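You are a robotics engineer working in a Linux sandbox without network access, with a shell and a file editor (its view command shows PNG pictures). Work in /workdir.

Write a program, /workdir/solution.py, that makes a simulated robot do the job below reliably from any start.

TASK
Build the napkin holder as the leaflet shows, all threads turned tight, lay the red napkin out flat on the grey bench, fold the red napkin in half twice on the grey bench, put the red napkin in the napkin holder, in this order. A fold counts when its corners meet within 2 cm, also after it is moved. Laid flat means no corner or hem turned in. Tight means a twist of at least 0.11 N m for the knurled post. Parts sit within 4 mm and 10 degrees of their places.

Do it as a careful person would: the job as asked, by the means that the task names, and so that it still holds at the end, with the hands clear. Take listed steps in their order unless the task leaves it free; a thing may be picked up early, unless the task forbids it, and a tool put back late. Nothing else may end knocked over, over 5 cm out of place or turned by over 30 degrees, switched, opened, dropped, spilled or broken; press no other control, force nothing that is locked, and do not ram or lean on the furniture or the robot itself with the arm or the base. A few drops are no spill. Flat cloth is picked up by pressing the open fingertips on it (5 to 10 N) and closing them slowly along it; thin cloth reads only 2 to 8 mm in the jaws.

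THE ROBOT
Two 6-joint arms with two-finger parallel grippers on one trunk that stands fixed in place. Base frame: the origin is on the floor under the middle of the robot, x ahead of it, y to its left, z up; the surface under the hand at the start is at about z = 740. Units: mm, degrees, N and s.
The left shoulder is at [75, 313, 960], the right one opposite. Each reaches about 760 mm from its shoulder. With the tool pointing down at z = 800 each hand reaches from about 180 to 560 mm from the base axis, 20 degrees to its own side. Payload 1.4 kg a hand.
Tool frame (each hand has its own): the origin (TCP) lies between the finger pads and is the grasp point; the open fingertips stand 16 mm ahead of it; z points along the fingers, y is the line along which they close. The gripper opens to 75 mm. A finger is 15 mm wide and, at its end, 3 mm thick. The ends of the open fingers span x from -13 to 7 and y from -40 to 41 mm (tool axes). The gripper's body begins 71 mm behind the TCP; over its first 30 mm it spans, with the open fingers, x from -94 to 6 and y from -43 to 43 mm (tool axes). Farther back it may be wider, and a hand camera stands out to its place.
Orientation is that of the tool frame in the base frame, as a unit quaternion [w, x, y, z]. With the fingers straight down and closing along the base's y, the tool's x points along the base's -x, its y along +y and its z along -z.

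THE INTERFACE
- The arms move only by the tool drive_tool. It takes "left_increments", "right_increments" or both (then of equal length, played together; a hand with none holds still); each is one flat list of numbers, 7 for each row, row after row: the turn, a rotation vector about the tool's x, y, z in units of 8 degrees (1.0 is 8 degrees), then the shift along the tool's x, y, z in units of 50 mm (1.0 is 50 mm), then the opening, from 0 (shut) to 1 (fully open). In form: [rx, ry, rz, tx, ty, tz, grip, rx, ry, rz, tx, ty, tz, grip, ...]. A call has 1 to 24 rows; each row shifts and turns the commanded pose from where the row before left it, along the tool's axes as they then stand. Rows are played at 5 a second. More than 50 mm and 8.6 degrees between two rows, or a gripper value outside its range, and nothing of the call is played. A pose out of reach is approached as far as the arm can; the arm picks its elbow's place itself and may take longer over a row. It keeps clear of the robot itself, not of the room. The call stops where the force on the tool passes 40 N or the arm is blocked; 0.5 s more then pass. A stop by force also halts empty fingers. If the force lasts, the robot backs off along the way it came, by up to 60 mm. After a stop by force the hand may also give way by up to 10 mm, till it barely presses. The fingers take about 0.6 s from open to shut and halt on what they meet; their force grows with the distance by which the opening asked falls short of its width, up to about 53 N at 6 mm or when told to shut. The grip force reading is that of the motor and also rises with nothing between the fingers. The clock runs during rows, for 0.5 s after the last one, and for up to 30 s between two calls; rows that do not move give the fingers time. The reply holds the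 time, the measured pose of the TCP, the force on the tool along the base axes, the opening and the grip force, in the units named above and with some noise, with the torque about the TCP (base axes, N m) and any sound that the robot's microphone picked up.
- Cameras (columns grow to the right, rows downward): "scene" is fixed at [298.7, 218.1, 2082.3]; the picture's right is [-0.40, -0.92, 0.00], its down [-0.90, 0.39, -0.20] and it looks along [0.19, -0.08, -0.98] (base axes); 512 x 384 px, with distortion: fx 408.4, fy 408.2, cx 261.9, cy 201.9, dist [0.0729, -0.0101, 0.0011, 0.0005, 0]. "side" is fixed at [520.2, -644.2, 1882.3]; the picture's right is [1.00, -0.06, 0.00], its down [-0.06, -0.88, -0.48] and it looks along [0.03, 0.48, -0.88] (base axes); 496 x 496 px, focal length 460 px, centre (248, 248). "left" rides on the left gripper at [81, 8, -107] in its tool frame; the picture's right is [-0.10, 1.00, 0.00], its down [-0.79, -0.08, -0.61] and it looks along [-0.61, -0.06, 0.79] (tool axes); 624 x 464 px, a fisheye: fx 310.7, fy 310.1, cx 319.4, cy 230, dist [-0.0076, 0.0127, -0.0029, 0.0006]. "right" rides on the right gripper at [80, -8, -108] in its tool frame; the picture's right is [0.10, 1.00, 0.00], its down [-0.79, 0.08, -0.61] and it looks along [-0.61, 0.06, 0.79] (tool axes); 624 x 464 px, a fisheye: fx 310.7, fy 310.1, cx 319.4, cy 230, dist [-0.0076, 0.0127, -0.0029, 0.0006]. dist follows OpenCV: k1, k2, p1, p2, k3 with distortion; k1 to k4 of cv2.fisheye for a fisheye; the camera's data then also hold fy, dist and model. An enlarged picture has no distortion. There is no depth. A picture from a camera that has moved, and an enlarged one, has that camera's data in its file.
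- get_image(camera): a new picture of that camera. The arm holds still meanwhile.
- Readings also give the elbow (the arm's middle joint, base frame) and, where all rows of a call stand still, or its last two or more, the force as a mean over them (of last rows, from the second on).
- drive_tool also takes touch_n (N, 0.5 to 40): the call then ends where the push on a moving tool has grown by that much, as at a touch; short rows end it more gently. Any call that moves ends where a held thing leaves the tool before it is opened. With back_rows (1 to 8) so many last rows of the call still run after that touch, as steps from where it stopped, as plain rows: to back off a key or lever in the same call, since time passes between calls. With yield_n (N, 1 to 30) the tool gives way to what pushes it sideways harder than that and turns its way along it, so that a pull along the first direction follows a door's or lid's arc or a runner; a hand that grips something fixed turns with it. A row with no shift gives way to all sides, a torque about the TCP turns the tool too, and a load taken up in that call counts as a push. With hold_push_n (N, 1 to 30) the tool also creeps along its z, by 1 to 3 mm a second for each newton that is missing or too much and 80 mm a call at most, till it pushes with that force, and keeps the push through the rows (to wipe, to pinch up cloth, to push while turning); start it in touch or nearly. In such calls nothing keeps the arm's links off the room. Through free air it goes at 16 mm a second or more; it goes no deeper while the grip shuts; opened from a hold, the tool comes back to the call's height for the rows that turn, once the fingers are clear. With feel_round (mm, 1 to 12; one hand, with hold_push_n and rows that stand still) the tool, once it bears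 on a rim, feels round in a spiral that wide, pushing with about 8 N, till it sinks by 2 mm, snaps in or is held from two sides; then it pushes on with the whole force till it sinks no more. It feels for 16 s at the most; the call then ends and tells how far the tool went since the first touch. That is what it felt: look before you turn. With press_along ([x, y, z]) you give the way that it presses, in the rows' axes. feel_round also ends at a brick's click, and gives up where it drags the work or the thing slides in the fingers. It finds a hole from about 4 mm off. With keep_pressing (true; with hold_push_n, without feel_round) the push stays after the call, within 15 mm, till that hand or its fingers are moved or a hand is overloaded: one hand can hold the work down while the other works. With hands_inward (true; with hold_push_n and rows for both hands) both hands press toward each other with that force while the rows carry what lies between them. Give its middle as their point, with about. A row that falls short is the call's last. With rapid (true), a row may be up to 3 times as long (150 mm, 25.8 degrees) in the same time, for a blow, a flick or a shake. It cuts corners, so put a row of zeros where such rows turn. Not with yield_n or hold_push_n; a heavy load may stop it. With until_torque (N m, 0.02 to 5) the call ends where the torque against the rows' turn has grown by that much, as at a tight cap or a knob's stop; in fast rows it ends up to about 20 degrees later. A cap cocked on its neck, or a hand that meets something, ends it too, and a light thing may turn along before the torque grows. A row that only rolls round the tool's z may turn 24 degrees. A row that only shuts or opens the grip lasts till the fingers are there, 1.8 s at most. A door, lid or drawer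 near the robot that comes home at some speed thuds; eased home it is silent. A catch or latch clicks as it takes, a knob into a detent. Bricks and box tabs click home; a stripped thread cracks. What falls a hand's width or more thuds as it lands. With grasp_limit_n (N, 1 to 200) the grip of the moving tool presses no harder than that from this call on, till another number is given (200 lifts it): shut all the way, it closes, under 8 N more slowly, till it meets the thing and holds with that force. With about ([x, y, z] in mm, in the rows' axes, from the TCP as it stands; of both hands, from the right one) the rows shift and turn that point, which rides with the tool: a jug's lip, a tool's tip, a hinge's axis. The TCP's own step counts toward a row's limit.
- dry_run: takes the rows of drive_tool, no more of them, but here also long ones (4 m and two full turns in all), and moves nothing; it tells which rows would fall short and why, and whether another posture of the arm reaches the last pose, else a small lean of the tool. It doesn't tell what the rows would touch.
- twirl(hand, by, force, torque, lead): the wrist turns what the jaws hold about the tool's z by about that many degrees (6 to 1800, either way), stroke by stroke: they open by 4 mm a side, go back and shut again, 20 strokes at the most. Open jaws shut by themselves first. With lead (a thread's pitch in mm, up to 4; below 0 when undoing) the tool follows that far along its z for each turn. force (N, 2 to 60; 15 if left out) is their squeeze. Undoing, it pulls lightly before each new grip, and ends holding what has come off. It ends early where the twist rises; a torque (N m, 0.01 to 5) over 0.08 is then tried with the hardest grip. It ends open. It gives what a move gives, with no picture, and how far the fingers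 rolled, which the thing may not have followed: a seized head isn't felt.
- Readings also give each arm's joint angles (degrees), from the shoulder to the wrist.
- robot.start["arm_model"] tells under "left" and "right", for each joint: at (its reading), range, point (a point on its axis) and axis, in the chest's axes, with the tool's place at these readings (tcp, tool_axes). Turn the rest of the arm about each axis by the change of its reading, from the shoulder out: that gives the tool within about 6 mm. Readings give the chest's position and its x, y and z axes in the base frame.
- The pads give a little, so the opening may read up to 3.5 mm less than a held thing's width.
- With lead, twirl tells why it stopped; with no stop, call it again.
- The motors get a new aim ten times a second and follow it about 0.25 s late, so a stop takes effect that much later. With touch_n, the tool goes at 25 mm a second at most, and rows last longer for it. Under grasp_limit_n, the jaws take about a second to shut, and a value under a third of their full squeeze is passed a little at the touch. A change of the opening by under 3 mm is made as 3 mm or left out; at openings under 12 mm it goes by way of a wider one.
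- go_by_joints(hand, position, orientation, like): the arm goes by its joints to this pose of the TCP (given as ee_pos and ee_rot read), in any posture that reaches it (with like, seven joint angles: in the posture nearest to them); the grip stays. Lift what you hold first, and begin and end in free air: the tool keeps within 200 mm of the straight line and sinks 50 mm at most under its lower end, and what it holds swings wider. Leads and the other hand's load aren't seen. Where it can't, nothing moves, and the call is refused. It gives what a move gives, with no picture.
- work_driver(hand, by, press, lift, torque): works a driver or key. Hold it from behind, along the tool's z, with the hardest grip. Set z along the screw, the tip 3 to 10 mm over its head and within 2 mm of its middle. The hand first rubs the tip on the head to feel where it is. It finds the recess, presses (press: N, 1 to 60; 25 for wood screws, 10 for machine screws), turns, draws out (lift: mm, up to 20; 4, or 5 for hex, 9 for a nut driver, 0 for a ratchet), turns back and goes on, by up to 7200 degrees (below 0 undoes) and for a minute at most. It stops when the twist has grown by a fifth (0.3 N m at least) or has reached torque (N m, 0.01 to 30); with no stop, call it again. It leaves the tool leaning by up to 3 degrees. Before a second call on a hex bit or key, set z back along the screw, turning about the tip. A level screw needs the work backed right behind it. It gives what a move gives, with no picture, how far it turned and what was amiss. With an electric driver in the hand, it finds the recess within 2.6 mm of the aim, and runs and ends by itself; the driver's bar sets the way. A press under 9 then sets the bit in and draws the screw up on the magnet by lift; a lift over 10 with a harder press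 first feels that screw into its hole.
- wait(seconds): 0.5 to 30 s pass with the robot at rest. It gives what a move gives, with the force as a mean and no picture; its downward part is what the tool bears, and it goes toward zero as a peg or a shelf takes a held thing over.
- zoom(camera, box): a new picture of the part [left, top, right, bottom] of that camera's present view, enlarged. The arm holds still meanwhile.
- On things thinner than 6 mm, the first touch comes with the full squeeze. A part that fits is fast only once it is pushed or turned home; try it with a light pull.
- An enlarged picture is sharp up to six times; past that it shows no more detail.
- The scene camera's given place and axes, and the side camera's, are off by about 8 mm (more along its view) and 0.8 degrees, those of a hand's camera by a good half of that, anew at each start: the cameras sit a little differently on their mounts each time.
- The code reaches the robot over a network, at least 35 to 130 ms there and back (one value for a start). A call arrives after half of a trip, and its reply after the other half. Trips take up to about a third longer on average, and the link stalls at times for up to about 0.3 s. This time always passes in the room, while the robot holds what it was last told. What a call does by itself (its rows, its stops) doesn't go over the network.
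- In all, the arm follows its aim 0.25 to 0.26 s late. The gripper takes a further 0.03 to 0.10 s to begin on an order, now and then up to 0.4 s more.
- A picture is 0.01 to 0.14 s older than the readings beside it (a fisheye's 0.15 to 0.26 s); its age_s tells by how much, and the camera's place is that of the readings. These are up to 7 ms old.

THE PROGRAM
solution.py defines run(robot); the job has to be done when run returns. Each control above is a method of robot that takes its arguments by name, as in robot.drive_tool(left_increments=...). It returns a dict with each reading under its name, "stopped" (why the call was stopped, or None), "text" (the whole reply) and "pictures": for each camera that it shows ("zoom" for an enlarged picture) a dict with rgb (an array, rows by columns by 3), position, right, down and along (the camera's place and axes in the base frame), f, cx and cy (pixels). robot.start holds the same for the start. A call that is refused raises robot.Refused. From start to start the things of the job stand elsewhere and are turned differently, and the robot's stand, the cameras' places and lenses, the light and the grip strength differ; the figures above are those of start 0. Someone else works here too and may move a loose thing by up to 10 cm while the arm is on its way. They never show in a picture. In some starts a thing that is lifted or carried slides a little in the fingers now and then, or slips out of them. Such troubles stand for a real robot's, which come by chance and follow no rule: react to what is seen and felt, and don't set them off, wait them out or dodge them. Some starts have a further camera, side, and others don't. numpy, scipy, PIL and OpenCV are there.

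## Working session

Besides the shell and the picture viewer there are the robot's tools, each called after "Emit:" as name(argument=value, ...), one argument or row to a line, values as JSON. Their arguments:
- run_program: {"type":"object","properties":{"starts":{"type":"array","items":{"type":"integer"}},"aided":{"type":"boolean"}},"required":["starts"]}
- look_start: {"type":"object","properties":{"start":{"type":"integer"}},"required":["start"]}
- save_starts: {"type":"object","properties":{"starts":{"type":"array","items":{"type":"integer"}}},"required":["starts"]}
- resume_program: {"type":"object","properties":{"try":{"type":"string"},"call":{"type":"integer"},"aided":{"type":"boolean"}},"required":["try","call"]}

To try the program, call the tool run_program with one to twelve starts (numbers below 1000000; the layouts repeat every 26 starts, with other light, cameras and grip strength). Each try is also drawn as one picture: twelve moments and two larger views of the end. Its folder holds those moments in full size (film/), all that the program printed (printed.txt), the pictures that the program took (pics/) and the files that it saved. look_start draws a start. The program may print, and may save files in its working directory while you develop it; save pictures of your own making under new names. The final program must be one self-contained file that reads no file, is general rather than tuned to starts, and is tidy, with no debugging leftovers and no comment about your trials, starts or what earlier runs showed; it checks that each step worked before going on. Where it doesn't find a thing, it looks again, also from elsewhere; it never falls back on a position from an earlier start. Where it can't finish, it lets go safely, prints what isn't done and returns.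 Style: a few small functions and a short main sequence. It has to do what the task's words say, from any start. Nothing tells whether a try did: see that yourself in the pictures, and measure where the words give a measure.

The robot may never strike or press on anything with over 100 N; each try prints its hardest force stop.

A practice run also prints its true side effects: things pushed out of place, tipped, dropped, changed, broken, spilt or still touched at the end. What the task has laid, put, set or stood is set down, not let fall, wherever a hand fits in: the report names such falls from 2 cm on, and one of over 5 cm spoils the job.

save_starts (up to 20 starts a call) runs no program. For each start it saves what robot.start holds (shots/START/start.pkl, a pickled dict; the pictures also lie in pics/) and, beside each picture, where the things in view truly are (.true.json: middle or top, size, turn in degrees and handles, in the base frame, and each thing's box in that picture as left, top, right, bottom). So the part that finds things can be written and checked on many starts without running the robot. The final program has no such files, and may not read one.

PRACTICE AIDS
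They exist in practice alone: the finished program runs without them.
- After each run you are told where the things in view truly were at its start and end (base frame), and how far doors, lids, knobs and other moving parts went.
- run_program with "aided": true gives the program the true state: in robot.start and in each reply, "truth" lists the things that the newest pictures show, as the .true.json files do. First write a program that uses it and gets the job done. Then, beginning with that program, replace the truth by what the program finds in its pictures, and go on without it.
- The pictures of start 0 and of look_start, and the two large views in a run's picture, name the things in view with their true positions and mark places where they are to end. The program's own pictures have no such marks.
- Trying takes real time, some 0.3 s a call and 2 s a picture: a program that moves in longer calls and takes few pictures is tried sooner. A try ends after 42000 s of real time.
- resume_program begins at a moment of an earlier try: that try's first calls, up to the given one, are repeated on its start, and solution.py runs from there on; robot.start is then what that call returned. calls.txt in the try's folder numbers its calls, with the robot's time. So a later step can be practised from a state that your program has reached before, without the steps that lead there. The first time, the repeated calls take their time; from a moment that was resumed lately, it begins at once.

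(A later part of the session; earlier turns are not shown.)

View /workdir/a.png

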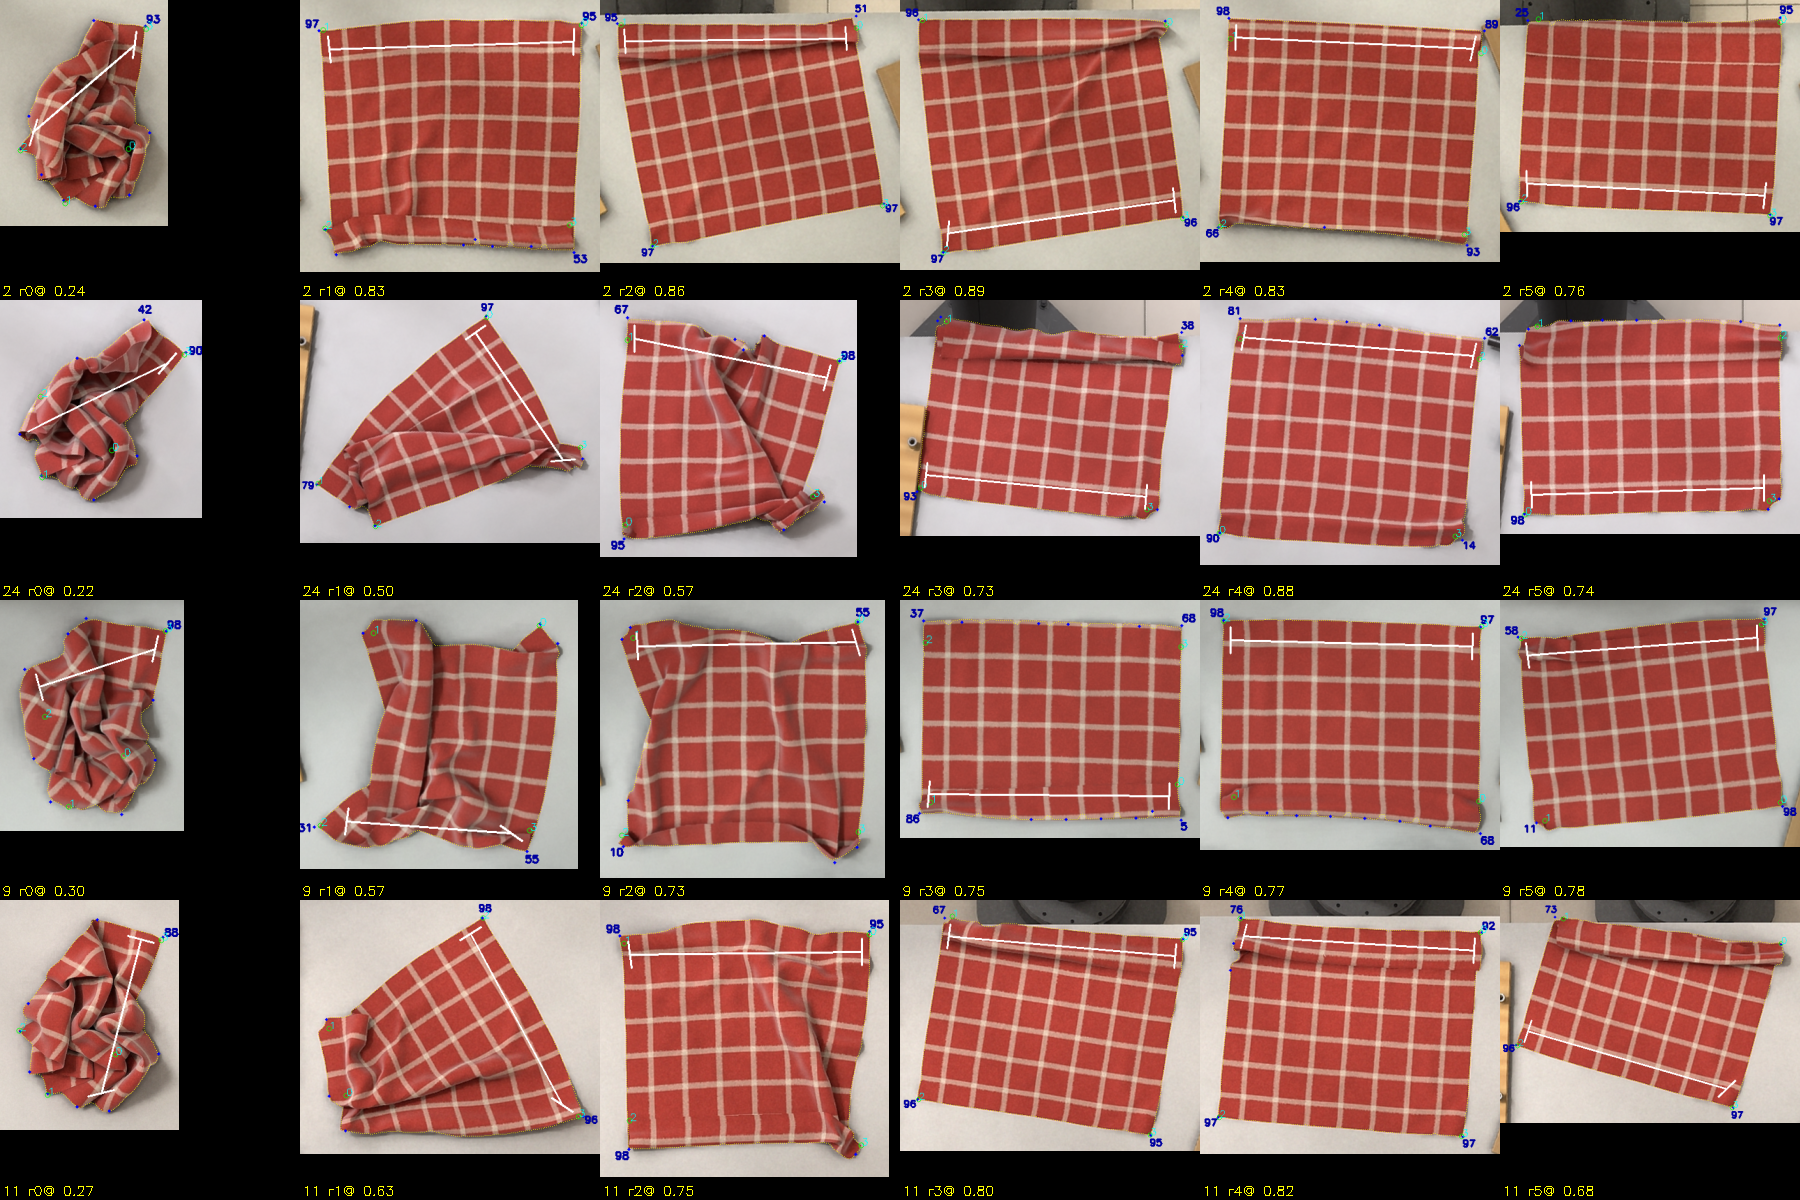

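```bash
cd /workdir && bash dev/rows.sh 062 440 "11" r6@ f1@ t@ f2@; tail -42 runs/062_start11/log.txt | cut -c1-220; grep -h stretch runs/062_start*/log.txt | cut -c1-150 | head -50
```

```text
   hold [ 496. -288.] [601.  74.] 1.0 1.0 350 164 False 25.788731901992904
   plan 26 [('left', [565.0, 59.0], 44, [20, 29, 34]), ('right', [473.0, -268.0], 71, [0, 23, 20])] [630. -40. 742.]
   seen right [-3 -2] 0.9946268 0.79180908203125
   pinched 1.5 [('left', 2.0), ('right', 0.0)]
   seen right [10  5] 0.9160153 0.789306640625
   pinched 3.0 [('right', 0.0)]
   seen right [8 1] 0.90920866 0.78466796875
   pinched 0.0 [('right', 1.7)]
   lift None [2.0, 1.7]
   stretch 354 365 [-2.  4.  6.] 2.0 1.7
   pull None
   down None [2.0, 1.7]
[checkpoint r6: call 186]
r6 open 0.96 share 1.01: sim 328 real 1291 call 186
   plan 2 [('left', [499.0, 135.0], -87, [10, 18, 31]), ('right', [519.0, -219.0], 93, [10, 18, 32])] [329.   0. 742.]
   seen left [-1 -1] 0.9930805 0.754150390625
   seen right [-3 -1] 0.99527586 0.76470947265625
   pinched 1.5 [('left', 1.7), ('right', 2.0)]
   lift None [1.7, 2.0]
   pull None
   down None [1.7, 2.0]
[checkpoint f1: call 210]
f1 open 0.5 share 0.52: sim 372 real 1426 call 210
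   turn 45 [460. -40. 742.] 0.0 13.10696562977782
   turn -45 [460.  10. 742.] 0.0 11.55078895463511
   turn 60 [470. -40. 742.] 2.366863905325444 6.817061143984221
   turn -60 [470.  10. 742.] 2.366863905325444 6.400394477317555
   turn 75 [470. -40. 742.] 5.825092148832148 5.983727810650888
   turn -75 [470.  30. 742.] 4.000246548323472 5.983727810650888
   [214 stopped] stopped in row 3 (right hand): the force on the tool passed its limit at 46 N (the readings are from after the stop); the commanded pose is now the me
[checkpoint t: call 219]
t open 0.49 share 0.50: sim 396 real 1463 call 219
   plan 10 [('left', [350.0, 58.0], 150, [30, 33, 40]), ('right', [497.0, -17.0], -30, [0, 20, 30])] [329.   0. 742.]
   seen left [ 4 -1] 0.873065 0.8941650390625
   seen right [-3 -2] 0.9759309 0.82635498046875
   pinched 1.5 [('left', 2.6), ('right', 2.3)]
   lift None [2.3, 2.3]
   pull None
   down None [2.6, 2.3]
[checkpoint f2: call 244]
f2 open 0.3 share 0.31: sim 446 real 1679 call 244
0.27 r2 0.63 r2 0.75 N2 0.8 N2 0.82 N2 0.68 r2 0.96 FLAT f1 [12, 25] [190. 383.] t [13, 24] [203. 378.] f2 [35, 48, 59, 116, 132, 151] [214. 229.]
   stretch 199 368 [ 8. 10.  8.  7.  9.  8.  9.  9. 10. 10. 10. 10. 10. 12.  9. 10.] 1.9 2.3
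   stretch 264 281 [ 7. 12. 20.] 3.0 2.3
   stretch 339 366 [ 5. 10. 10. 12.] 1.5 1.7
   stretch 307 324 [ 5.  9. 17.] 3.0 1.5
   stretch 257 314 [ 5.  5.  8.  9. 10. 13.] 3.0 1.7
   stretch 235 366 [-1.  2.  0.  2.  2. -0.  2.  2.  3.  1.  4.  5.  6.] 1.7 2.9
   stretch 310 319 [10. 17.] 1.7 2.3
   stretch 333 362 [ 4.  2.  6. 12.] 2.3 2.3
   stretch 358 368 [2. 1.] 2.0 7.8
   stretch 353 368 [ 6.  8. 11.] 2.0 2.6
   stretch 354 365 [-2.  4.  6.] 2.0 1.7
   stretch 205 333 [-0.  1.  2.  2.  3.  1.  1.  2.  3.  2.  3.  9.] 2.2 2.2
   stretch 207 336 [3. 2. 3. 1. 1. 3. 2. 3. 1. 2. 3. 9.] 2.3 1.8
   stretch 354 368 [-1.  2.  1.] 2.3 1.8
   stretch 351 365 [-2.  2.  7.] 1.8 1.8
   stretch 352 368 [1. 3. 3.] 2.1 1.8
   stretch 358 368 [1. 2.] 1.8 1.8
   stretch 355 368 [-1.  1.  2.] 2.1 2.1
   stretch 359 368 [-3. -0.] 2.6 3.1
   stretch 220 368 [ 9. 10.  9.  9.  8. 10.  9. 10.  8.  9.  9.  8.  9.  9.] 2.2 1.9
   stretch 245 277 [ 7. 10. 11. 16.] 2.4 2.2
   stretch 281 368 [3. 7. 7. 6. 7. 7. 6. 8. 8.] 2.2 2.2
   stretch 344 368 [ 8.  9. 11. 11.] 2.2 1.8
   stretch 352 367 [ 8. 14. 14.] 2.2 2.2
   stretch 340 363 [ 8. 10. 14. 18.] 2.2 1.8
   stretch 351 368 [2. 6. 5.] 1.6 2.1
   stretch 205 322 [ 1.  2.  1. -0.  2.  1.  2.  1.  1.  1.  8.] 2.2 3.5
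   stretch 302 328 [-1.  2.  5. 14.] 2.5 2.0
   stretch 348 364 [-1.  4.  8.] 2.2 3.5
   stretch 352 368 [0. 3. 6.] 2.2 2.2
   stretch 353 364 [ 7. 14. 16.] 1.8 2.0
   stretch 166 246 [ 2.  5.  4.  4.  3.  3.  5. 11.] 2.2 2.2
   stretch 342 368 [3. 4. 5. 3.] 1.8 2.8
   stretch 311 338 [ 3.  4.  8. 17.] 2.1 2.2
   stretch 345 368 [2. 3. 5.] 2.2 2.4
   stretch 351 367 [4. 6. 9.] 2.8 2.5
   stretch 343 368 [2. 3. 2. 2.] 2.2 2.1
   stretch 174 195 [-3.  2.  5.] 2.2 2.2
   stretch 258 335 [ 2.  2.  1.  2.  1.  1.  6. 13.] 1.4 2.5
   stretch 313 352 [-2. -0. -0.  4. 13.] 2.0 2.0
   stretch 351 365 [-1.  4.  6.] 2.5 2.8
   stretch 351 367 [-3. -1.  3.] 2.2 1.7
   stretch 351 368 [18. 18. 18.] 4.8 3.9
```

View /workdir/a.png

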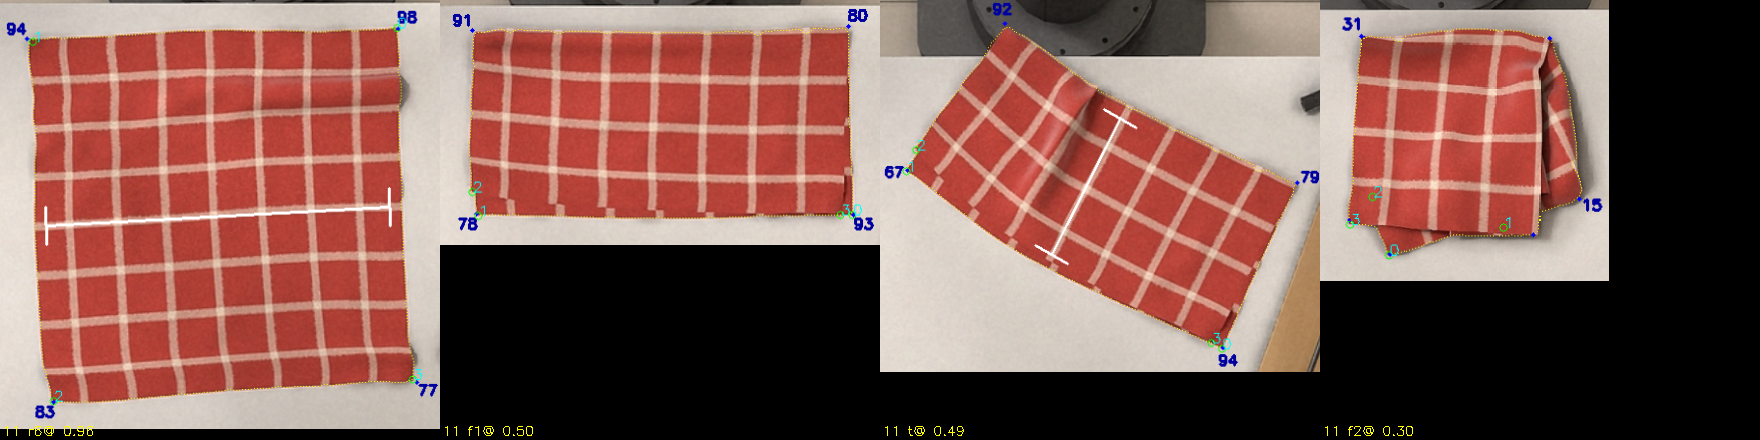

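```bash
cd /workdir && for s in 0 5 19; do echo "== $s"; grep -v "^   hold\|checkpoint" runs/062_start$s/log.txt | cut -c1-200 | head -34; done
```

```text
== 0
r0 open 0.23 share 0.23: sim 8 real 7 call 8
   plan 33 [('left', [375.0, 257.0], -124, [0, 25, 20]), ('right', [472.0, 96.0], -149, [30, 37, 50])] [590. 110. 742.]
   seen left [-5 -2] 0.79034233 0.8311767578125
   [18 stopped] stopped in row 6 (right hand): the held thing left the tool; the commanded pose is now the measured one
   pinched 1.5 [('left', 1.9), ('right', 2.3)]
   lift None [1.9, 2.3]
   stretch 199 368 [ 8. 10.  8.  7.  9.  8.  9.  9. 10. 10. 10. 10. 10. 12.  9. 10.] 1.9 2.3
   pull None
   down None [1.9, 2.3]
r1 open 0.49 share 0.51: sim 67 real 290 call 48
   plan 26 [('left', [586.0, 271.0], 180, [20, 33, 34]), ('right', [356.0, 138.0], -151, [20, 28, 28])] [590. 110. 742.]
   seen right [6 2] 0.9126399 0.90423583984375
   pinched 1.5 [('left', 3.4), ('right', 2.3)]
   lift None [3.0, 2.3]
   stretch 264 281 [ 7. 12. 20.] 3.0 2.3
   pull None
   down None [3.0, 2.3]
r2 open 0.5 share 0.52: sim 119 real 505 call 74
   plan 54 [('left', [592.0, 193.0], 60, [30, 45, 43]), ('right', [594.0, -31.0], -108, [40, 40, 48])] [590. 110. 742.]
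   seen right [9 7] 0.8382345 0.93658447265625
   pinched 1.5 [('left', 3.2), ('right', 0.0)]
   seen right [15 17] 0.762901 0.93670654296875
   pinched 3.0 [('right', 0.0)]
   seen right [15  7] 0.76362765 0.928466796875
the right hand cannot reach [633.  -0. 758.]
r3 open 0.25 share 0.23: sim 175 real 883 call 104
   plan 18 [('left', [428.0, 380.0], -157, [0, 23, 20])] [590. 110. 742.]
   seen left [3 8] 0.8621055 0.8211669921875
   pinched 1.5 [('left', 14.8)]
   lift None [14.2]
   pull None
   down None [4.6]
r4 open 0.38 share 0.38: sim 209 real 1111 call 125
   plan 48 [('left', [557.0, 94.0], -173, [20, 34, 27]), ('right', [236.0, 89.0], 127, [10, 25, 30])] [590. 110. 742.]
== 5
r0 open 0.26 share 0.27: sim 7 real 7 call 8
   plan 28 [('left', [427.0, 155.0], 70, [10, 23, 24]), ('right', [520.0, -12.0], -120, [20, 27, 42])] [650.  60. 742.]
   seen left [-3 -2] 0.90845263 0.83233642578125
   pinched 1.5 [('left', 2.2), ('right', 3.5)]
   lift None [2.2, 3.5]
   stretch 205 322 [ 1.  2.  1. -0.  2.  1.  2.  1.  1.  1.  8.] 2.2 3.5
   pull None
   down None [2.2, 3.5]
r1 open 0.72 share 0.75: sim 64 real 256 call 42
   plan 11 [('left', [441.0, 194.0], -108, [0, 60, 0]), ('right', [393.0, -107.0], -104, [10, 71, 10])] [375.  40. 742.]
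   seen left [-3 -1] 0.9949618 0.8055419921875
   seen right [-4  1] 0.89104354 0.81451416015625
   pinched 1.5 [('left', 2.2), ('right', 2.0)]
   lift None [2.5, 2.0]
   stretch 302 328 [-1.  2.  5. 14.] 2.5 2.0
   pull None
   down None [2.2, 2.0]
r2 open 0.81 share 0.85: sim 115 real 496 call 69
   plan 18 [('left', [324.0, 201.0], -81, [0, 20, 20]), ('right', [385.0, -146.0], 100, [10, 22, 25])] [650.  60. 742.]
   seen left [-2  0] 0.98265415 0.787109375
   pinched 1.5 [('left', 2.2), ('right', 3.5)]
   lift None [2.2, 3.5]
   stretch 348 364 [-1.  4.  8.] 2.2 3.5
   pull None
   down None [2.2, 3.5]
r3 open 0.85 share 0.89: sim 165 real 684 call 91
   plan 10 [('left', [390.0, 204.0], -85, [0, 60, 0]), ('right', [409.0, -148.0], 95, [0, 62, 0])] [375.  40. 742.]
   seen left [-3  0] 0.9651635 0.78125
   seen right [-4 -3] 0.981806 0.7779541015625
   pinched 1.5 [('left', 2.2), ('right', 2.2)]
   lift None [2.2, 2.2]
   stretch 352 368 [0. 3. 6.] 2.2 2.2
   pull None
   down None [1.8, 2.2]
== 19
r0 open 0.26 share 0.27: sim 8 real 7 call 8
   plan 43 [('left', [273.0, 148.0], -150, [0, 22, 20]), ('right', [398.0, -7.0], -60, [0, 25, 31])] [600. 110. 742.]
   pinched 1.5 [('left', 2.2), ('right', 2.2)]
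   lift None [2.2, 2.2]
   stretch 205 333 [-0.  1.  2.  2.  3.  1.  1.  2.  3.  2.  3.  9.] 2.2 2.2
   pull None
   down None [2.2, 2.2]
   [39 heard] thud, thud, thud
0.26 r2
Traceback (most recent call last):
  File "solution.py", line 2507, in run
    try: f(_Log(robot))
         ~^^^^^^^^^^^^^
  File "solution.py", line 2573, in run
    c = look(room, f'r{k}'); story.append(f'{c.open}')
  File "solution.py", line 2554, in look
    c = find_napkin(room); z = room.rig.last_zoom
  File "solution.py", line 2072, in find_napkin
    park(room, *room.rig.hands)
    ~~~~^^^^^^^^^^^^^^^^^^^^^^^
  File "solution.py", line 801, in park
    travel(room, hand, park_pose(room, hand))
    ~~~~~~^^^^^^^^^^^^^^^^^^^^^^^^^^^^^^^^^^^
  File "solution.py", line 775, in travel
    path = route(room, hand, goal, margin)
  File "solution.py", line 768, in route
    raise Mishap(f"no free way for the {hand.name} hand to {at(goal).round()}")
<run_path>.Mishap: no free way for the right hand to [ 200. -470.  980.]

EXC Mishap('no free way for the right hand to [ 200. -470.  980.]') ['find_napkin:2072', 'park:801', 'travel:775', 'route:768']
```

```bash
cd /workdir && cat src/c_plan.py; which gcc cc clang; python3 -c "import numba" 2>&1 | tail -1; nproc
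```

```text
# ---------------------------------------------------------------- the room, and ways through it

TRUNK = [Block(shift(0, 0, 822), (148, 420, 22), 21), Block(shift(0, 0, 1000), (0, 0, 600), 45)]
TRUNK += [Block(shift(60, y, 900), (0, 0, 80), 68) for y in (-300, 300)]


class Room:
    """What is known of the bench and the things on it."""

    def __init__(self, robot):
        self.rig = Rig(robot)
        self.bench = self.holder = self.board = None
        self.parts, self.heap, self.clutter = [], [], []
        self.mishaps, self.chance = 0, np.random.default_rng(0)

    def whims(self, shape):
        """Random additions to the scores of plans, so that after mishaps other plans get their turn."""
        return self.chance.normal(0, min(self.mishaps, 4), shape)

    def fixtures(self):
        """The bench, and walls that may stand beside and behind it."""
        x, y = BENCH_SIZE / 2
        return [Block(self.bench @ shift(z=-200), (x, y, 200)), Block(self.bench @ shift(y=y + 215), (2000, 200, 2000)),
                Block(self.bench @ shift(x=x + 200), (200, 2000, 2000))]

    def obstacles(self, without=()):
        blocks = self.fixtures() + self.heap + self.clutter
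        if self.holder is not None:
            blocks += [Block(self.holder, (HOLDER_HALF, HOLDER_HALF, HOLDER_TOP)), Block(self.board, (*BOARD_HALF, BOARD_TOP))]
            blocks += [capsule(*carry(self.board, [(x, y, 5), (x, y, 24)]), 8) for x in (-35, 35) for y in (-22, 140)]
            blocks += [capsule(*carry(self.holder, [(x, y, 5), (x, y, SOCKET_TOP - 6)]), 7)
                       for x in (-SOCKET_X, SOCKET_X) for y in (-SOCKET_Y, SOCKET_Y)]
            blocks += [Block(self.holder @ shift(y=SLOT_Y), (39, 6, SLOT_TOP)), Block(self.board @ shift(y=-128), (24, 7, 22))]
            blocks += [Block(self.holder @ shift(x, STUD_Y), (0, 0, STUD_TOP - 3), 3) for x in (-STUD_X, STUD_X)]
            blocks += [Block(self.board @ shift(x, -75), (0, 0, 16), 3) for x in (-41, 41)]
        for part in self.parts:
            if part not in without and part.pose is not None:
                blocks += part.blocks()
        return blocks

    def clearance(self, hand, tools, width=None, without=(), other=None, load=True):
        """For each tool pose, the least distance from the hand and its load to anything else."""
        tools = np.asarray(tools).reshape(-1, 4, 4)
        balls = hand_balls(hand.opening if width is None else width)
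        if hand.part is not None and load:
            balls = np.r_[balls, place_balls(hand.grasp, hand.part.balls)]
        points, least = place_balls(tools, balls)[..., :3], trunk_gap(hand, tools, balls)
        for block in self.obstacles([*without, hand.part]):
            near = norm(tools[:, :3, 3] - block.centre) < block.reach + 340
            if near.any():
                least[near] = np.minimum(least[near], (block.distance(points[near]) - balls[:, 3]).min(1))
        partner = self.rig.other(hand)
        if other is not False:
            theirs = arm_balls(partner, partner.aim if other is None else other) + [0, 0, 0, 20]
            theirs = theirs[theirs[:, 3] > 29]
            least = np.minimum(least, (norm(points[:, balls[:, 3] > 9, None] - theirs[:, :3])
                                       - balls[balls[:, 3] > 9, 3:] - theirs[:, 3]).min((1, 2)))
        return least


def place_balls(poses, balls):
    """Balls carried by one or many poses."""
    centres = balls[:, :3] @ np.swapaxes(poses[..., :3, :3], -1, -2) + poses[..., None, :3, 3]
    return np.concatenate([centres, np.broadcast_to(balls[:, 3:], (*centres.shape[:-1], 1))], -1)


def trunk_gap(hand, tools, balls):
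    """The room left to the robot's own trunk, which it keeps clear of by its motors' readings."""
    points = place_balls(hand.motors(tools), balls)[..., :3]
    return np.min([block.distance(points) - balls[:, 3] for block in TRUNK], (0, -1))


def ball_gap(a, b):
    """The least distance from one or many sets of balls to another."""
    return (norm(a[..., None, :3] - b[:, :3]) - a[..., None, 3] - b[:, 3]).min((-1, -2))


def arm_balls(hand, tool, width=None):
    upper, fore, wrist, _ = arm_frames(hand.side, hand.joints(tool))
    links = np.r_[np.linspace(at(upper), at(fore), 5), np.linspace(at(fore), at(wrist), 5)]
    return np.r_[place_balls(tool, hand_balls(hand.opening if width is None else width)), np.c_[links, np.full(10, 64.0)]]


def route(room, hand, goal, margin):
    """A free way through the air to the goal, as poses."""
    start = hand.aim
    ends = room.clearance(hand, [start, goal])
    best, best_gap = None, -np.inf
    aside, chance = hand.side * 110 * Y + 40 * Z, room.chance
    ways = [(0, 0, 0), (50 * Z, 50 * Z, 0), (0, 90 * Z, 0), (90 * Z, 0, 0), (110 * Z, 110 * Z, 0), (0, aside, 0), (aside, 0, 0), (aside, aside, 0),
            (-80 * start[:3, 2], 0, 0), (0, -80 * goal[:3, 2], 0), (-80 * start[:3, 2], -80 * goal[:3, 2], 0), (60 * Z, 60 * Z, 1), (0, 0, 1)]
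    ways += [(chance.normal(aside / 3, 60) * (i % 3 != 0), chance.normal(aside / 3, 60) * (i % 3 != 1), i % 2) for i in range(90)]
    for leave, arrive, by_home in ways:
        stops = [moved(start, leave), *[rest_pose(hand)] * by_home, moved(goal, arrive)]
        if np.any(hand.slack(stops) < np.minimum(0.5, hand.slack([start, *[start] * by_home, goal]) - 0.1)):
            continue
        path = hand.line(stops[0]) if np.any(leave) else []
        for a, b in zip(stops, stops[1:]):
            path += hand.arc(b, a)
        path += hand.line(goal, start=stops[-1]) if np.any(arrive) else []
        dense = [blend(a, b, share) for a, b in zip([start] + path, path) for share in (0.5, 1.0)]
        gone = np.array([[apart(p, end)[0] for end in (start, goal)] for p in dense])
        wanted = np.minimum(margin, (ends - 2 + 0.15 * gone).min(1))
        gap = (room.clearance(hand, dense) - wanted).min()
        if gap > best_gap:
            best, best_gap = path, gap
        if gap >= 0:
            break
    if best_gap < 4 - margin:
        raise Mishap(f"no free way for the {hand.name} hand to {at(goal).round()}")
    return best


def travel(room, hand, goal, opening=None):
    """Move a hand through the air; where it is held up, it tries a wider way."""
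    for margin in (12, 30, 50):
        path = route(room, hand, goal, margin)
        hand.follow(path + path[-1:], opening)
        if np.all(np.array(apart(hand.pose, goal)) < np.array((9, 2.2)) * (1 if margin == 12 else 1.6)):
            return
        hand.command = hand.read.copy()
    raise Mishap(f"the {hand.name} hand is blocked")


def rest_pose(hand):
    return shift(290, 340 * hand.side, 960) @ DOWN


def park_pose(room, hand):
    """A pose far to the hand's own side, clear of the walls."""
    for y, yaw in ((470, 30), (470, 0), (445, 0), (420, 0), (395, 0), (370, 0)):
        tool = shift(200, y * hand.side, 980) @ turn(Z, yaw * hand.side) @ DOWN
        balls = place_balls(tool, hand_balls(JAW_SPAN))
        if min((wall.distance(balls[:, :3]) - balls[:, 3]).min() for wall in room.fixtures()) > 20:
            break
    return tool


def park(room, *hands):
    """Move hands out of the scene camera's way."""
    for hand in hands:
        if apart(hand.aim, park_pose(room, hand))[0] > 15:
            travel(room, hand, park_pose(room, hand))


def attitudes(tilts=(0, 15, 30, 45), step=15):
    """Tool orientations that lean from straight down by the given angles."""
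    leans = [np.eye(4)] * (0 in tilts) + [turn(turn(Z, a)[:3, 0], t) for t in tilts if t for a in range(0, 360, 30)]
    return np.array([lean @ turn(Z, yaw) @ DOWN for lean in leans for yaw in range(0, 360, step)])


ATTITUDES = attitudes((0, 15, 30, 45, 60, 75))


def lookouts(room, hand, point, distances, lowest=850.0, gaze=(-0.3, 0, 1)):
    """Free, reachable tool poses whose camera has the point in the open part of its picture."""
    tools = np.concatenate([ATTITUDES] * len(distances))
    sight = np.repeat(distances, len(ATTITUDES))[:, None] * unit(gaze) + at(hand.mount)
    tools[:, :3, 3] = point - np.einsum("nij,nj->ni", tools[:, :3, :3], sight)
    tools = tools[(hand.slack(tools) > 5) & (tools[:, 2, 3] > lowest)]
    return tools[room.clearance(hand, tools, JAW_SPAN if hand.part is None else None) > 25] if len(tools) else tools


def gaze_of(hand, tools, point):
    return unit(point - (tools @ hand.mount)[..., :3, 3])


def look_at(room, hand, point, distance, along=-Z, lowest=850.0):
    """Move a hand's camera so that it sees the point along about the given direction."""
    for stretch in (1.0, 1.3, 1.7, 2.3):
        tools = lookouts(room, hand, point, [distance * stretch], lowest)
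        if len(tools):
            effort = np.abs(hand.joints(tools) - hand.joints(hand.aim)).sum(1)
            travel(room, hand, tools[np.argmax(gaze_of(hand, tools, point) @ unit(along) - effort / 1500)])
            return hand.picture()
    raise Mishap(f"the {hand.name} hand cannot look at {point.round()}")
ModuleNotFoundError: No module named 'numba'
2which: no gcc in (/usr/local/sbin:/usr/local/bin:/usr/sbin:/usr/bin:/sbin:/bin)
which: no cc in (/usr/local/sbin:/usr/local/bin:/usr/sbin:/usr/bin:/sbin:/bin)
which: no clang in (/usr/local/sbin:/usr/local/bin:/usr/sbin:/usr/bin:/sbin:/bin)
```

```bash
cd /workdir && ls runs/062_start19 runs/062_start19/film runs/062_start19/pics | head -60; tail -14 runs/062_start19/calls.txt | cut -c1-200; cat dev/when.py | head -20; ./py dev/when.py 062_start19 | tail -20; cat dev/devtail.py
```

```text
runs/062_start19:
calls.pkl
calls.txt
ck_8.pkl
film
film.png
log.txt
pics
printed.txt
r0.pk
r0.png
solution.py

runs/062_start19/film:
00_0s.png
01_4s.png
02_8s.png
03_16s.png
04_21s.png
05_27s.png
06_35s.png
07_40s.png
08_45s.png
09_57s.png
10_63s.png
11_63s.png

runs/062_start19/pics:
000_left.json
000_left.png
000_right.json
000_right.png
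000_scene.json
000_scene.png
000_side.json
000_side.png
003_scene.json
003_scene.png
006_scene.json
006_scene.png
007_scene.json
007_scene.png
008_zoom.json
008_zoom.png
26 45.3 s drive_tool
27 46.1 s drive_tool
28 46.9 s drive_tool
29 47.7 s drive_tool
30 48.4 s drive_tool
31 49.4 s drive_tool
32 50.9 s wait
33 52.2 s drive_tool
34 53.3 s drive_tool
35 55.3 s drive_tool
36 56.6 s drive_tool
37 57.4 s drive_tool
38 60.2 s drive_tool
39 63.0 s drive_tool
from util import *
last={}
for n,(name,a,r) in enumerate(calls(sys.argv[1])):
    if 'left_ee_pos' in r: L,R=r['left_ee_pos'],r['right_ee_pos']
    seen={}
    for t in r.get('truth',[]):
        if 'centre' not in t: continue
        seen.setdefault(t['name'],[]).append(np.array(t['centre']))
    for k,cs in seen.items():
        for c in cs:
            if k in last and min(norm(c-o) for o in last[k])>1.5: print(n,name,k,c,'L',L,'R',R)
            last.setdefault(k,[]).append(c)
22 drive_tool red napkin [298. 106. 998.] L [267.8, 210.6, 1163.5] R [279.9, -24.1, 1154.6]
23 drive_tool red napkin [ 297.  107. 1000.] L [268.3, 217.9, 1164.5] R [280.2, -27.6, 1154.8]
24 drive_tool red napkin [ 298.  105. 1001.] L [268.7, 223.7, 1163.9] R [279.5, -35.2, 1155.1]
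26 drive_tool red napkin [ 297.  106. 1003.] L [269.2, 235.8, 1164.0] R [280.5, -46.4, 1154.3]
27 drive_tool red napkin [ 298.  105. 1005.] L [268.9, 241.0, 1164.0] R [279.4, -52.4, 1154.7]
28 drive_tool red napkin [ 297.  104. 1008.] L [268.4, 247.3, 1163.8] R [279.3, -58.4, 1155.0]
29 drive_tool red napkin [ 298.  103. 1009.] L [269.2, 252.3, 1163.6] R [279.4, -64.6, 1155.4]
31 drive_tool red napkin [297. 104. 963.] L [272.2, 255.8, 1118.6] R [282.5, -63.6, 1113.5]
33 drive_tool red napkin [299. 104. 922.] L [275.8, 255.0, 1079.7] R [284.2, -60.9, 1075.2]
34 drive_tool red napkin [474. 107. 760.] L [541.3, 251.7, 839.7] R [547.0, -59.1, 830.0]
35 drive_tool red napkin [488. 108. 745.] L [586.2, 253.9, 774.7] R [591.2, -57.8, 772.9]
36 drive_tool red napkin [491. 107. 743.] L [615.1, 258.0, 773.8] R [620.2, -61.5, 773.5]
38 drive_tool name plate [190. 417. 769.] L [349.7, 464.7, 810.3] R [617.3, -63.0, 775.4]
38 drive_tool wire rail [355. 504. 778.] L [349.7, 464.7, 810.3] R [617.3, -63.0, 775.4]
38 drive_tool wire rail [374. 438. 779.] L [349.7, 464.7, 810.3] R [617.3, -63.0, 775.4]
38 drive_tool knurled post [371. 353. 751.] L [349.7, 464.7, 810.3] R [617.3, -63.0, 775.4]
38 drive_tool knurled post [152. 362. 751.] L [349.7, 464.7, 810.3] R [617.3, -63.0, 775.4]
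38 drive_tool rail board [312. 455. 755.] L [349.7, 464.7, 810.3] R [617.3, -63.0, 775.4]
39 drive_tool knurled post [413. 377. 751.] L [197.1, 467.3, 978.7] R [617.2, -62.9, 775.4]
39 drive_tool knurled post [-423.  568.   11.] L [197.1, 467.3, 978.7] R [617.2, -62.9, 775.4]


import pickle as _pk, time as _tm
np.set_printoptions(precision=1, suppress=True, linewidth=170)
class _Log:
    """dev wrapper: records every call"""
    def __init__(s, robot):
        s._r = robot; s.start = robot.start; s.Refused = robot.Refused; s.n = 0; s.last = robot.start; s.truth = robot.start.get('truth', [])
        s.f = open('calls.pkl', 'wb'); _pk.dump(('start', {}, robot.start), s.f); s.t0 = _tm.time()
    def __getattr__(s, name):
        def call(**k):
            r = getattr(s._r, name)(**k); s.n += 1; s.last = r
            if 'truth' in r: s.truth = r['truth']
            _pk.dump((name, k, r), s.f); s.f.flush()
            if r.get('stopped'): print('   [%d stopped] %s' % (s.n, r['stopped'][:150]))
            for key in r:
                if 'sound' in key or 'heard' in key: print('   [%d %s] %s' % (s.n, key, r[key]))
            return r
        return call
def things(rig, name):
    return [t for t in rig.robot.truth if t['name'] == name]
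class _P(_pk.Pickler):
    def persistent_id(s, o):
        if isinstance(o, _Log): return 'robot'
        if isinstance(o, type) and globals().get(o.__name__) is o: return 'G:' + o.__name__
    def reducer_override(s, o):
        if globals().get(type(o).__name__) is type(o) and not isinstance(o, _Log):
            d = dict(o.__dict__)
            if isinstance(o, View): d['tones'] = {}
            return (object.__new__, (type(o),), d)
        return NotImplemented
def checkpoint(room, name, extra=None):
    n = room.rig.robot.n
    with open(f'ck_{n}.pkl', 'wb') as f: _P(f).dump((room, extra, n))
    print(f'[checkpoint {name}: call {n}]')
def restore(robot, run, n):
    class U(_pk.Unpickler):
        def persistent_load(s, i): return robot if i == 'robot' else globals()[i[2:]]
    room, extra, robot.n = U(open(f'/workdir/runs/{run}/ck_{n}.pkl', 'rb')).load()
    return room, extra
def keep(view, name):
    cv2.imwrite(name + '.png', view.rgb[..., ::-1])
    d = {k: v for k, v in view.__dict__.items() if k not in ('tones', 'hand')}; d['hand'] = view.hand.name if view.hand else None
    _pk.dump(d, open(name + '.pk', 'wb'))
import os as _os
def start_no(): return int(_os.getcwd().split('start')[-1].split('_')[0])
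def surveyed(robot):
    """dev: survey with cache per start number"""
    path = f'/workdir/cache/{start_no()}.pkl'
    room = Room(robot); rig = room.rig
    if _os.path.exists(path):
        d = _pk.load(open(path, 'rb'))
        room.bench, room.holder, room.board, rig.scene_pose = d['room']
        for h in rig.hands: h.offsets, h.base, h.mount = d[h.name]
        for h in rig.hands: h.follow(h.arc(rest_pose(h)) + [rest_pose(h)])
    else:
        survey(room)
        _pk.dump({'room': (room.bench, room.holder, room.board, rig.scene_pose), **{h.name: (h.offsets, h.base, h.mount) for h in rig.hands}}, open(path, 'wb'))
    robot.get_image(camera='scene')
    t = [t for t in robot.truth if t['name'] == 'napkin holder' and 'centre' in t]
    b = [t for t in robot.truth if t['name'] == 'rail board']
    room.off = np.zeros(3)
    if t: room.off[:2] = (at(room.holder) - t[0]['centre'])[:2] if not b else ((at(room.holder) - t[0]['centre'] + at(room.board) - b[0]['centre']) / 2)[:2]
    return room
def true_corners(room):
    room.rig.robot.get_image(camera='scene')
    n = things(room.rig, 'red napkin')[0]
    return np.array(n['own_corners']) + room.off, n['lies_open']
def see(room, name=None, low=(180, -330), high=(760, 400)):
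    rig = room.rig; v = rig.overview()
    if not hasattr(room, 'grey'):
        P = Plan(v, 740, (0, -900), (1000, 600), 10.0); room.grey = np.median(P.logs[P.seen & within(P.points, room.bench, BENCH_SIZE / 2)], 0)
    z = rig.zoom(v, box((low[0], high[0]), (low[1], high[1]), (740,)))
    z.truth = [t for t in rig.robot.truth if t['name'] == 'red napkin']; z.grey = room.grey; z.off = room.off
    if name: keep(z, name)
    return Cloth(room, z)
def clock(room, what):
    print(f'{what}: sim {room.rig.reply["time"]:.0f} real {_tm.time() - room.rig.robot.t0:.0f} call {room.rig.robot.n}')
import traceback as _tb, builtins as _bi
_logf = open('log.txt', 'w')
def print(*a, **k):
    _bi.print(*a, file=_logf, flush=True)
def say(*a):
    print(*a); _bi.print(*a)
def guard(f):
    def run(robot):
        try: f(_Log(robot))
        except Exception as e:
            print(_tb.format_exc()); say('EXC', repr(e)[:150], [f'{x.name}:{x.lineno}' for x in _tb.extract_tb(e.__traceback__)[-4:]])
    return run
_tn = [0]
def trace(sights, name):
    sights = sights if isinstance(sights, list) else [sights]
    for v in {id(s.view): s.view for s in sights}.values():
        im = v.rgb.copy()
        for s in sights:
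            if s.view is not v: continue
            for u in v.pixels(s.contour(4.0)[0]): cv2.circle(im, tuple(int(a * 16) for a in u), 14, (255, 0, 255), -1, cv2.LINE_AA, 4)
            if len(s.rays):
                for u, o in zip(v.pixels(s.rays), np.abs(s.misses()) < 2.5 * s.noise): cv2.circle(im, tuple(int(a * 16) for a in u), 14, (0, 255, 0) if o else (255, 0, 0), -1, cv2.LINE_AA, 4)
        cv2.putText(im, f'{_tn[0]} {name}', (4, v.size[1] - 8), 0, 0.7, (255, 255, 0), 2)
        cv2.imwrite(f't{_tn[0]:03d}.jpg', im[..., ::-1]); print(f'   t{_tn[0]} {name}'); _tn[0] += 1
def truth_of(room, part):
    name = {'post': 'knurled post', 'rail': 'wire rail'}.get(part.kind.name, part.kind.name)
    c = [t for t in things(room.rig, name) if 'centre' in t]
    if not c: return 'no truth'
    t = min(c, key=lambda t: norm(t['centre'] - part.middle))
    return f"err {part.middle - t['centre'] - getattr(room, 'off', 0)} tilt {np.degrees(np.arccos(part.pose[2, 2])):.0f}/{t['tilt']}"
def truth_at(room, part, seat):
    name = {'post': 'knurled post', 'rail': 'wire rail'}.get(part.kind.name, part.kind.name)
    c = [t for t in things(room.rig, name) if 'centre' in t]; H = [t for t in things(room.rig, 'napkin holder') if 'centre' in t]
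    if not c or not H: return 'no truth'
    t = min(c, key=lambda t: norm(t['centre'] - part.middle)); H = flat_pose(*H[0]['centre'][:2], H[0]['yaw'])
    S = min(H @ part.seat @ part.kind.turns, key=lambda s: apart(s, seat)[1])
    return f"E {carry(inv(seat), part.middle) - carry(inv(S), t['centre'])} tilt {np.degrees(np.arccos((inv(seat) @ part.pose)[2, 2])):.0f}/{t['tilt']}"
```

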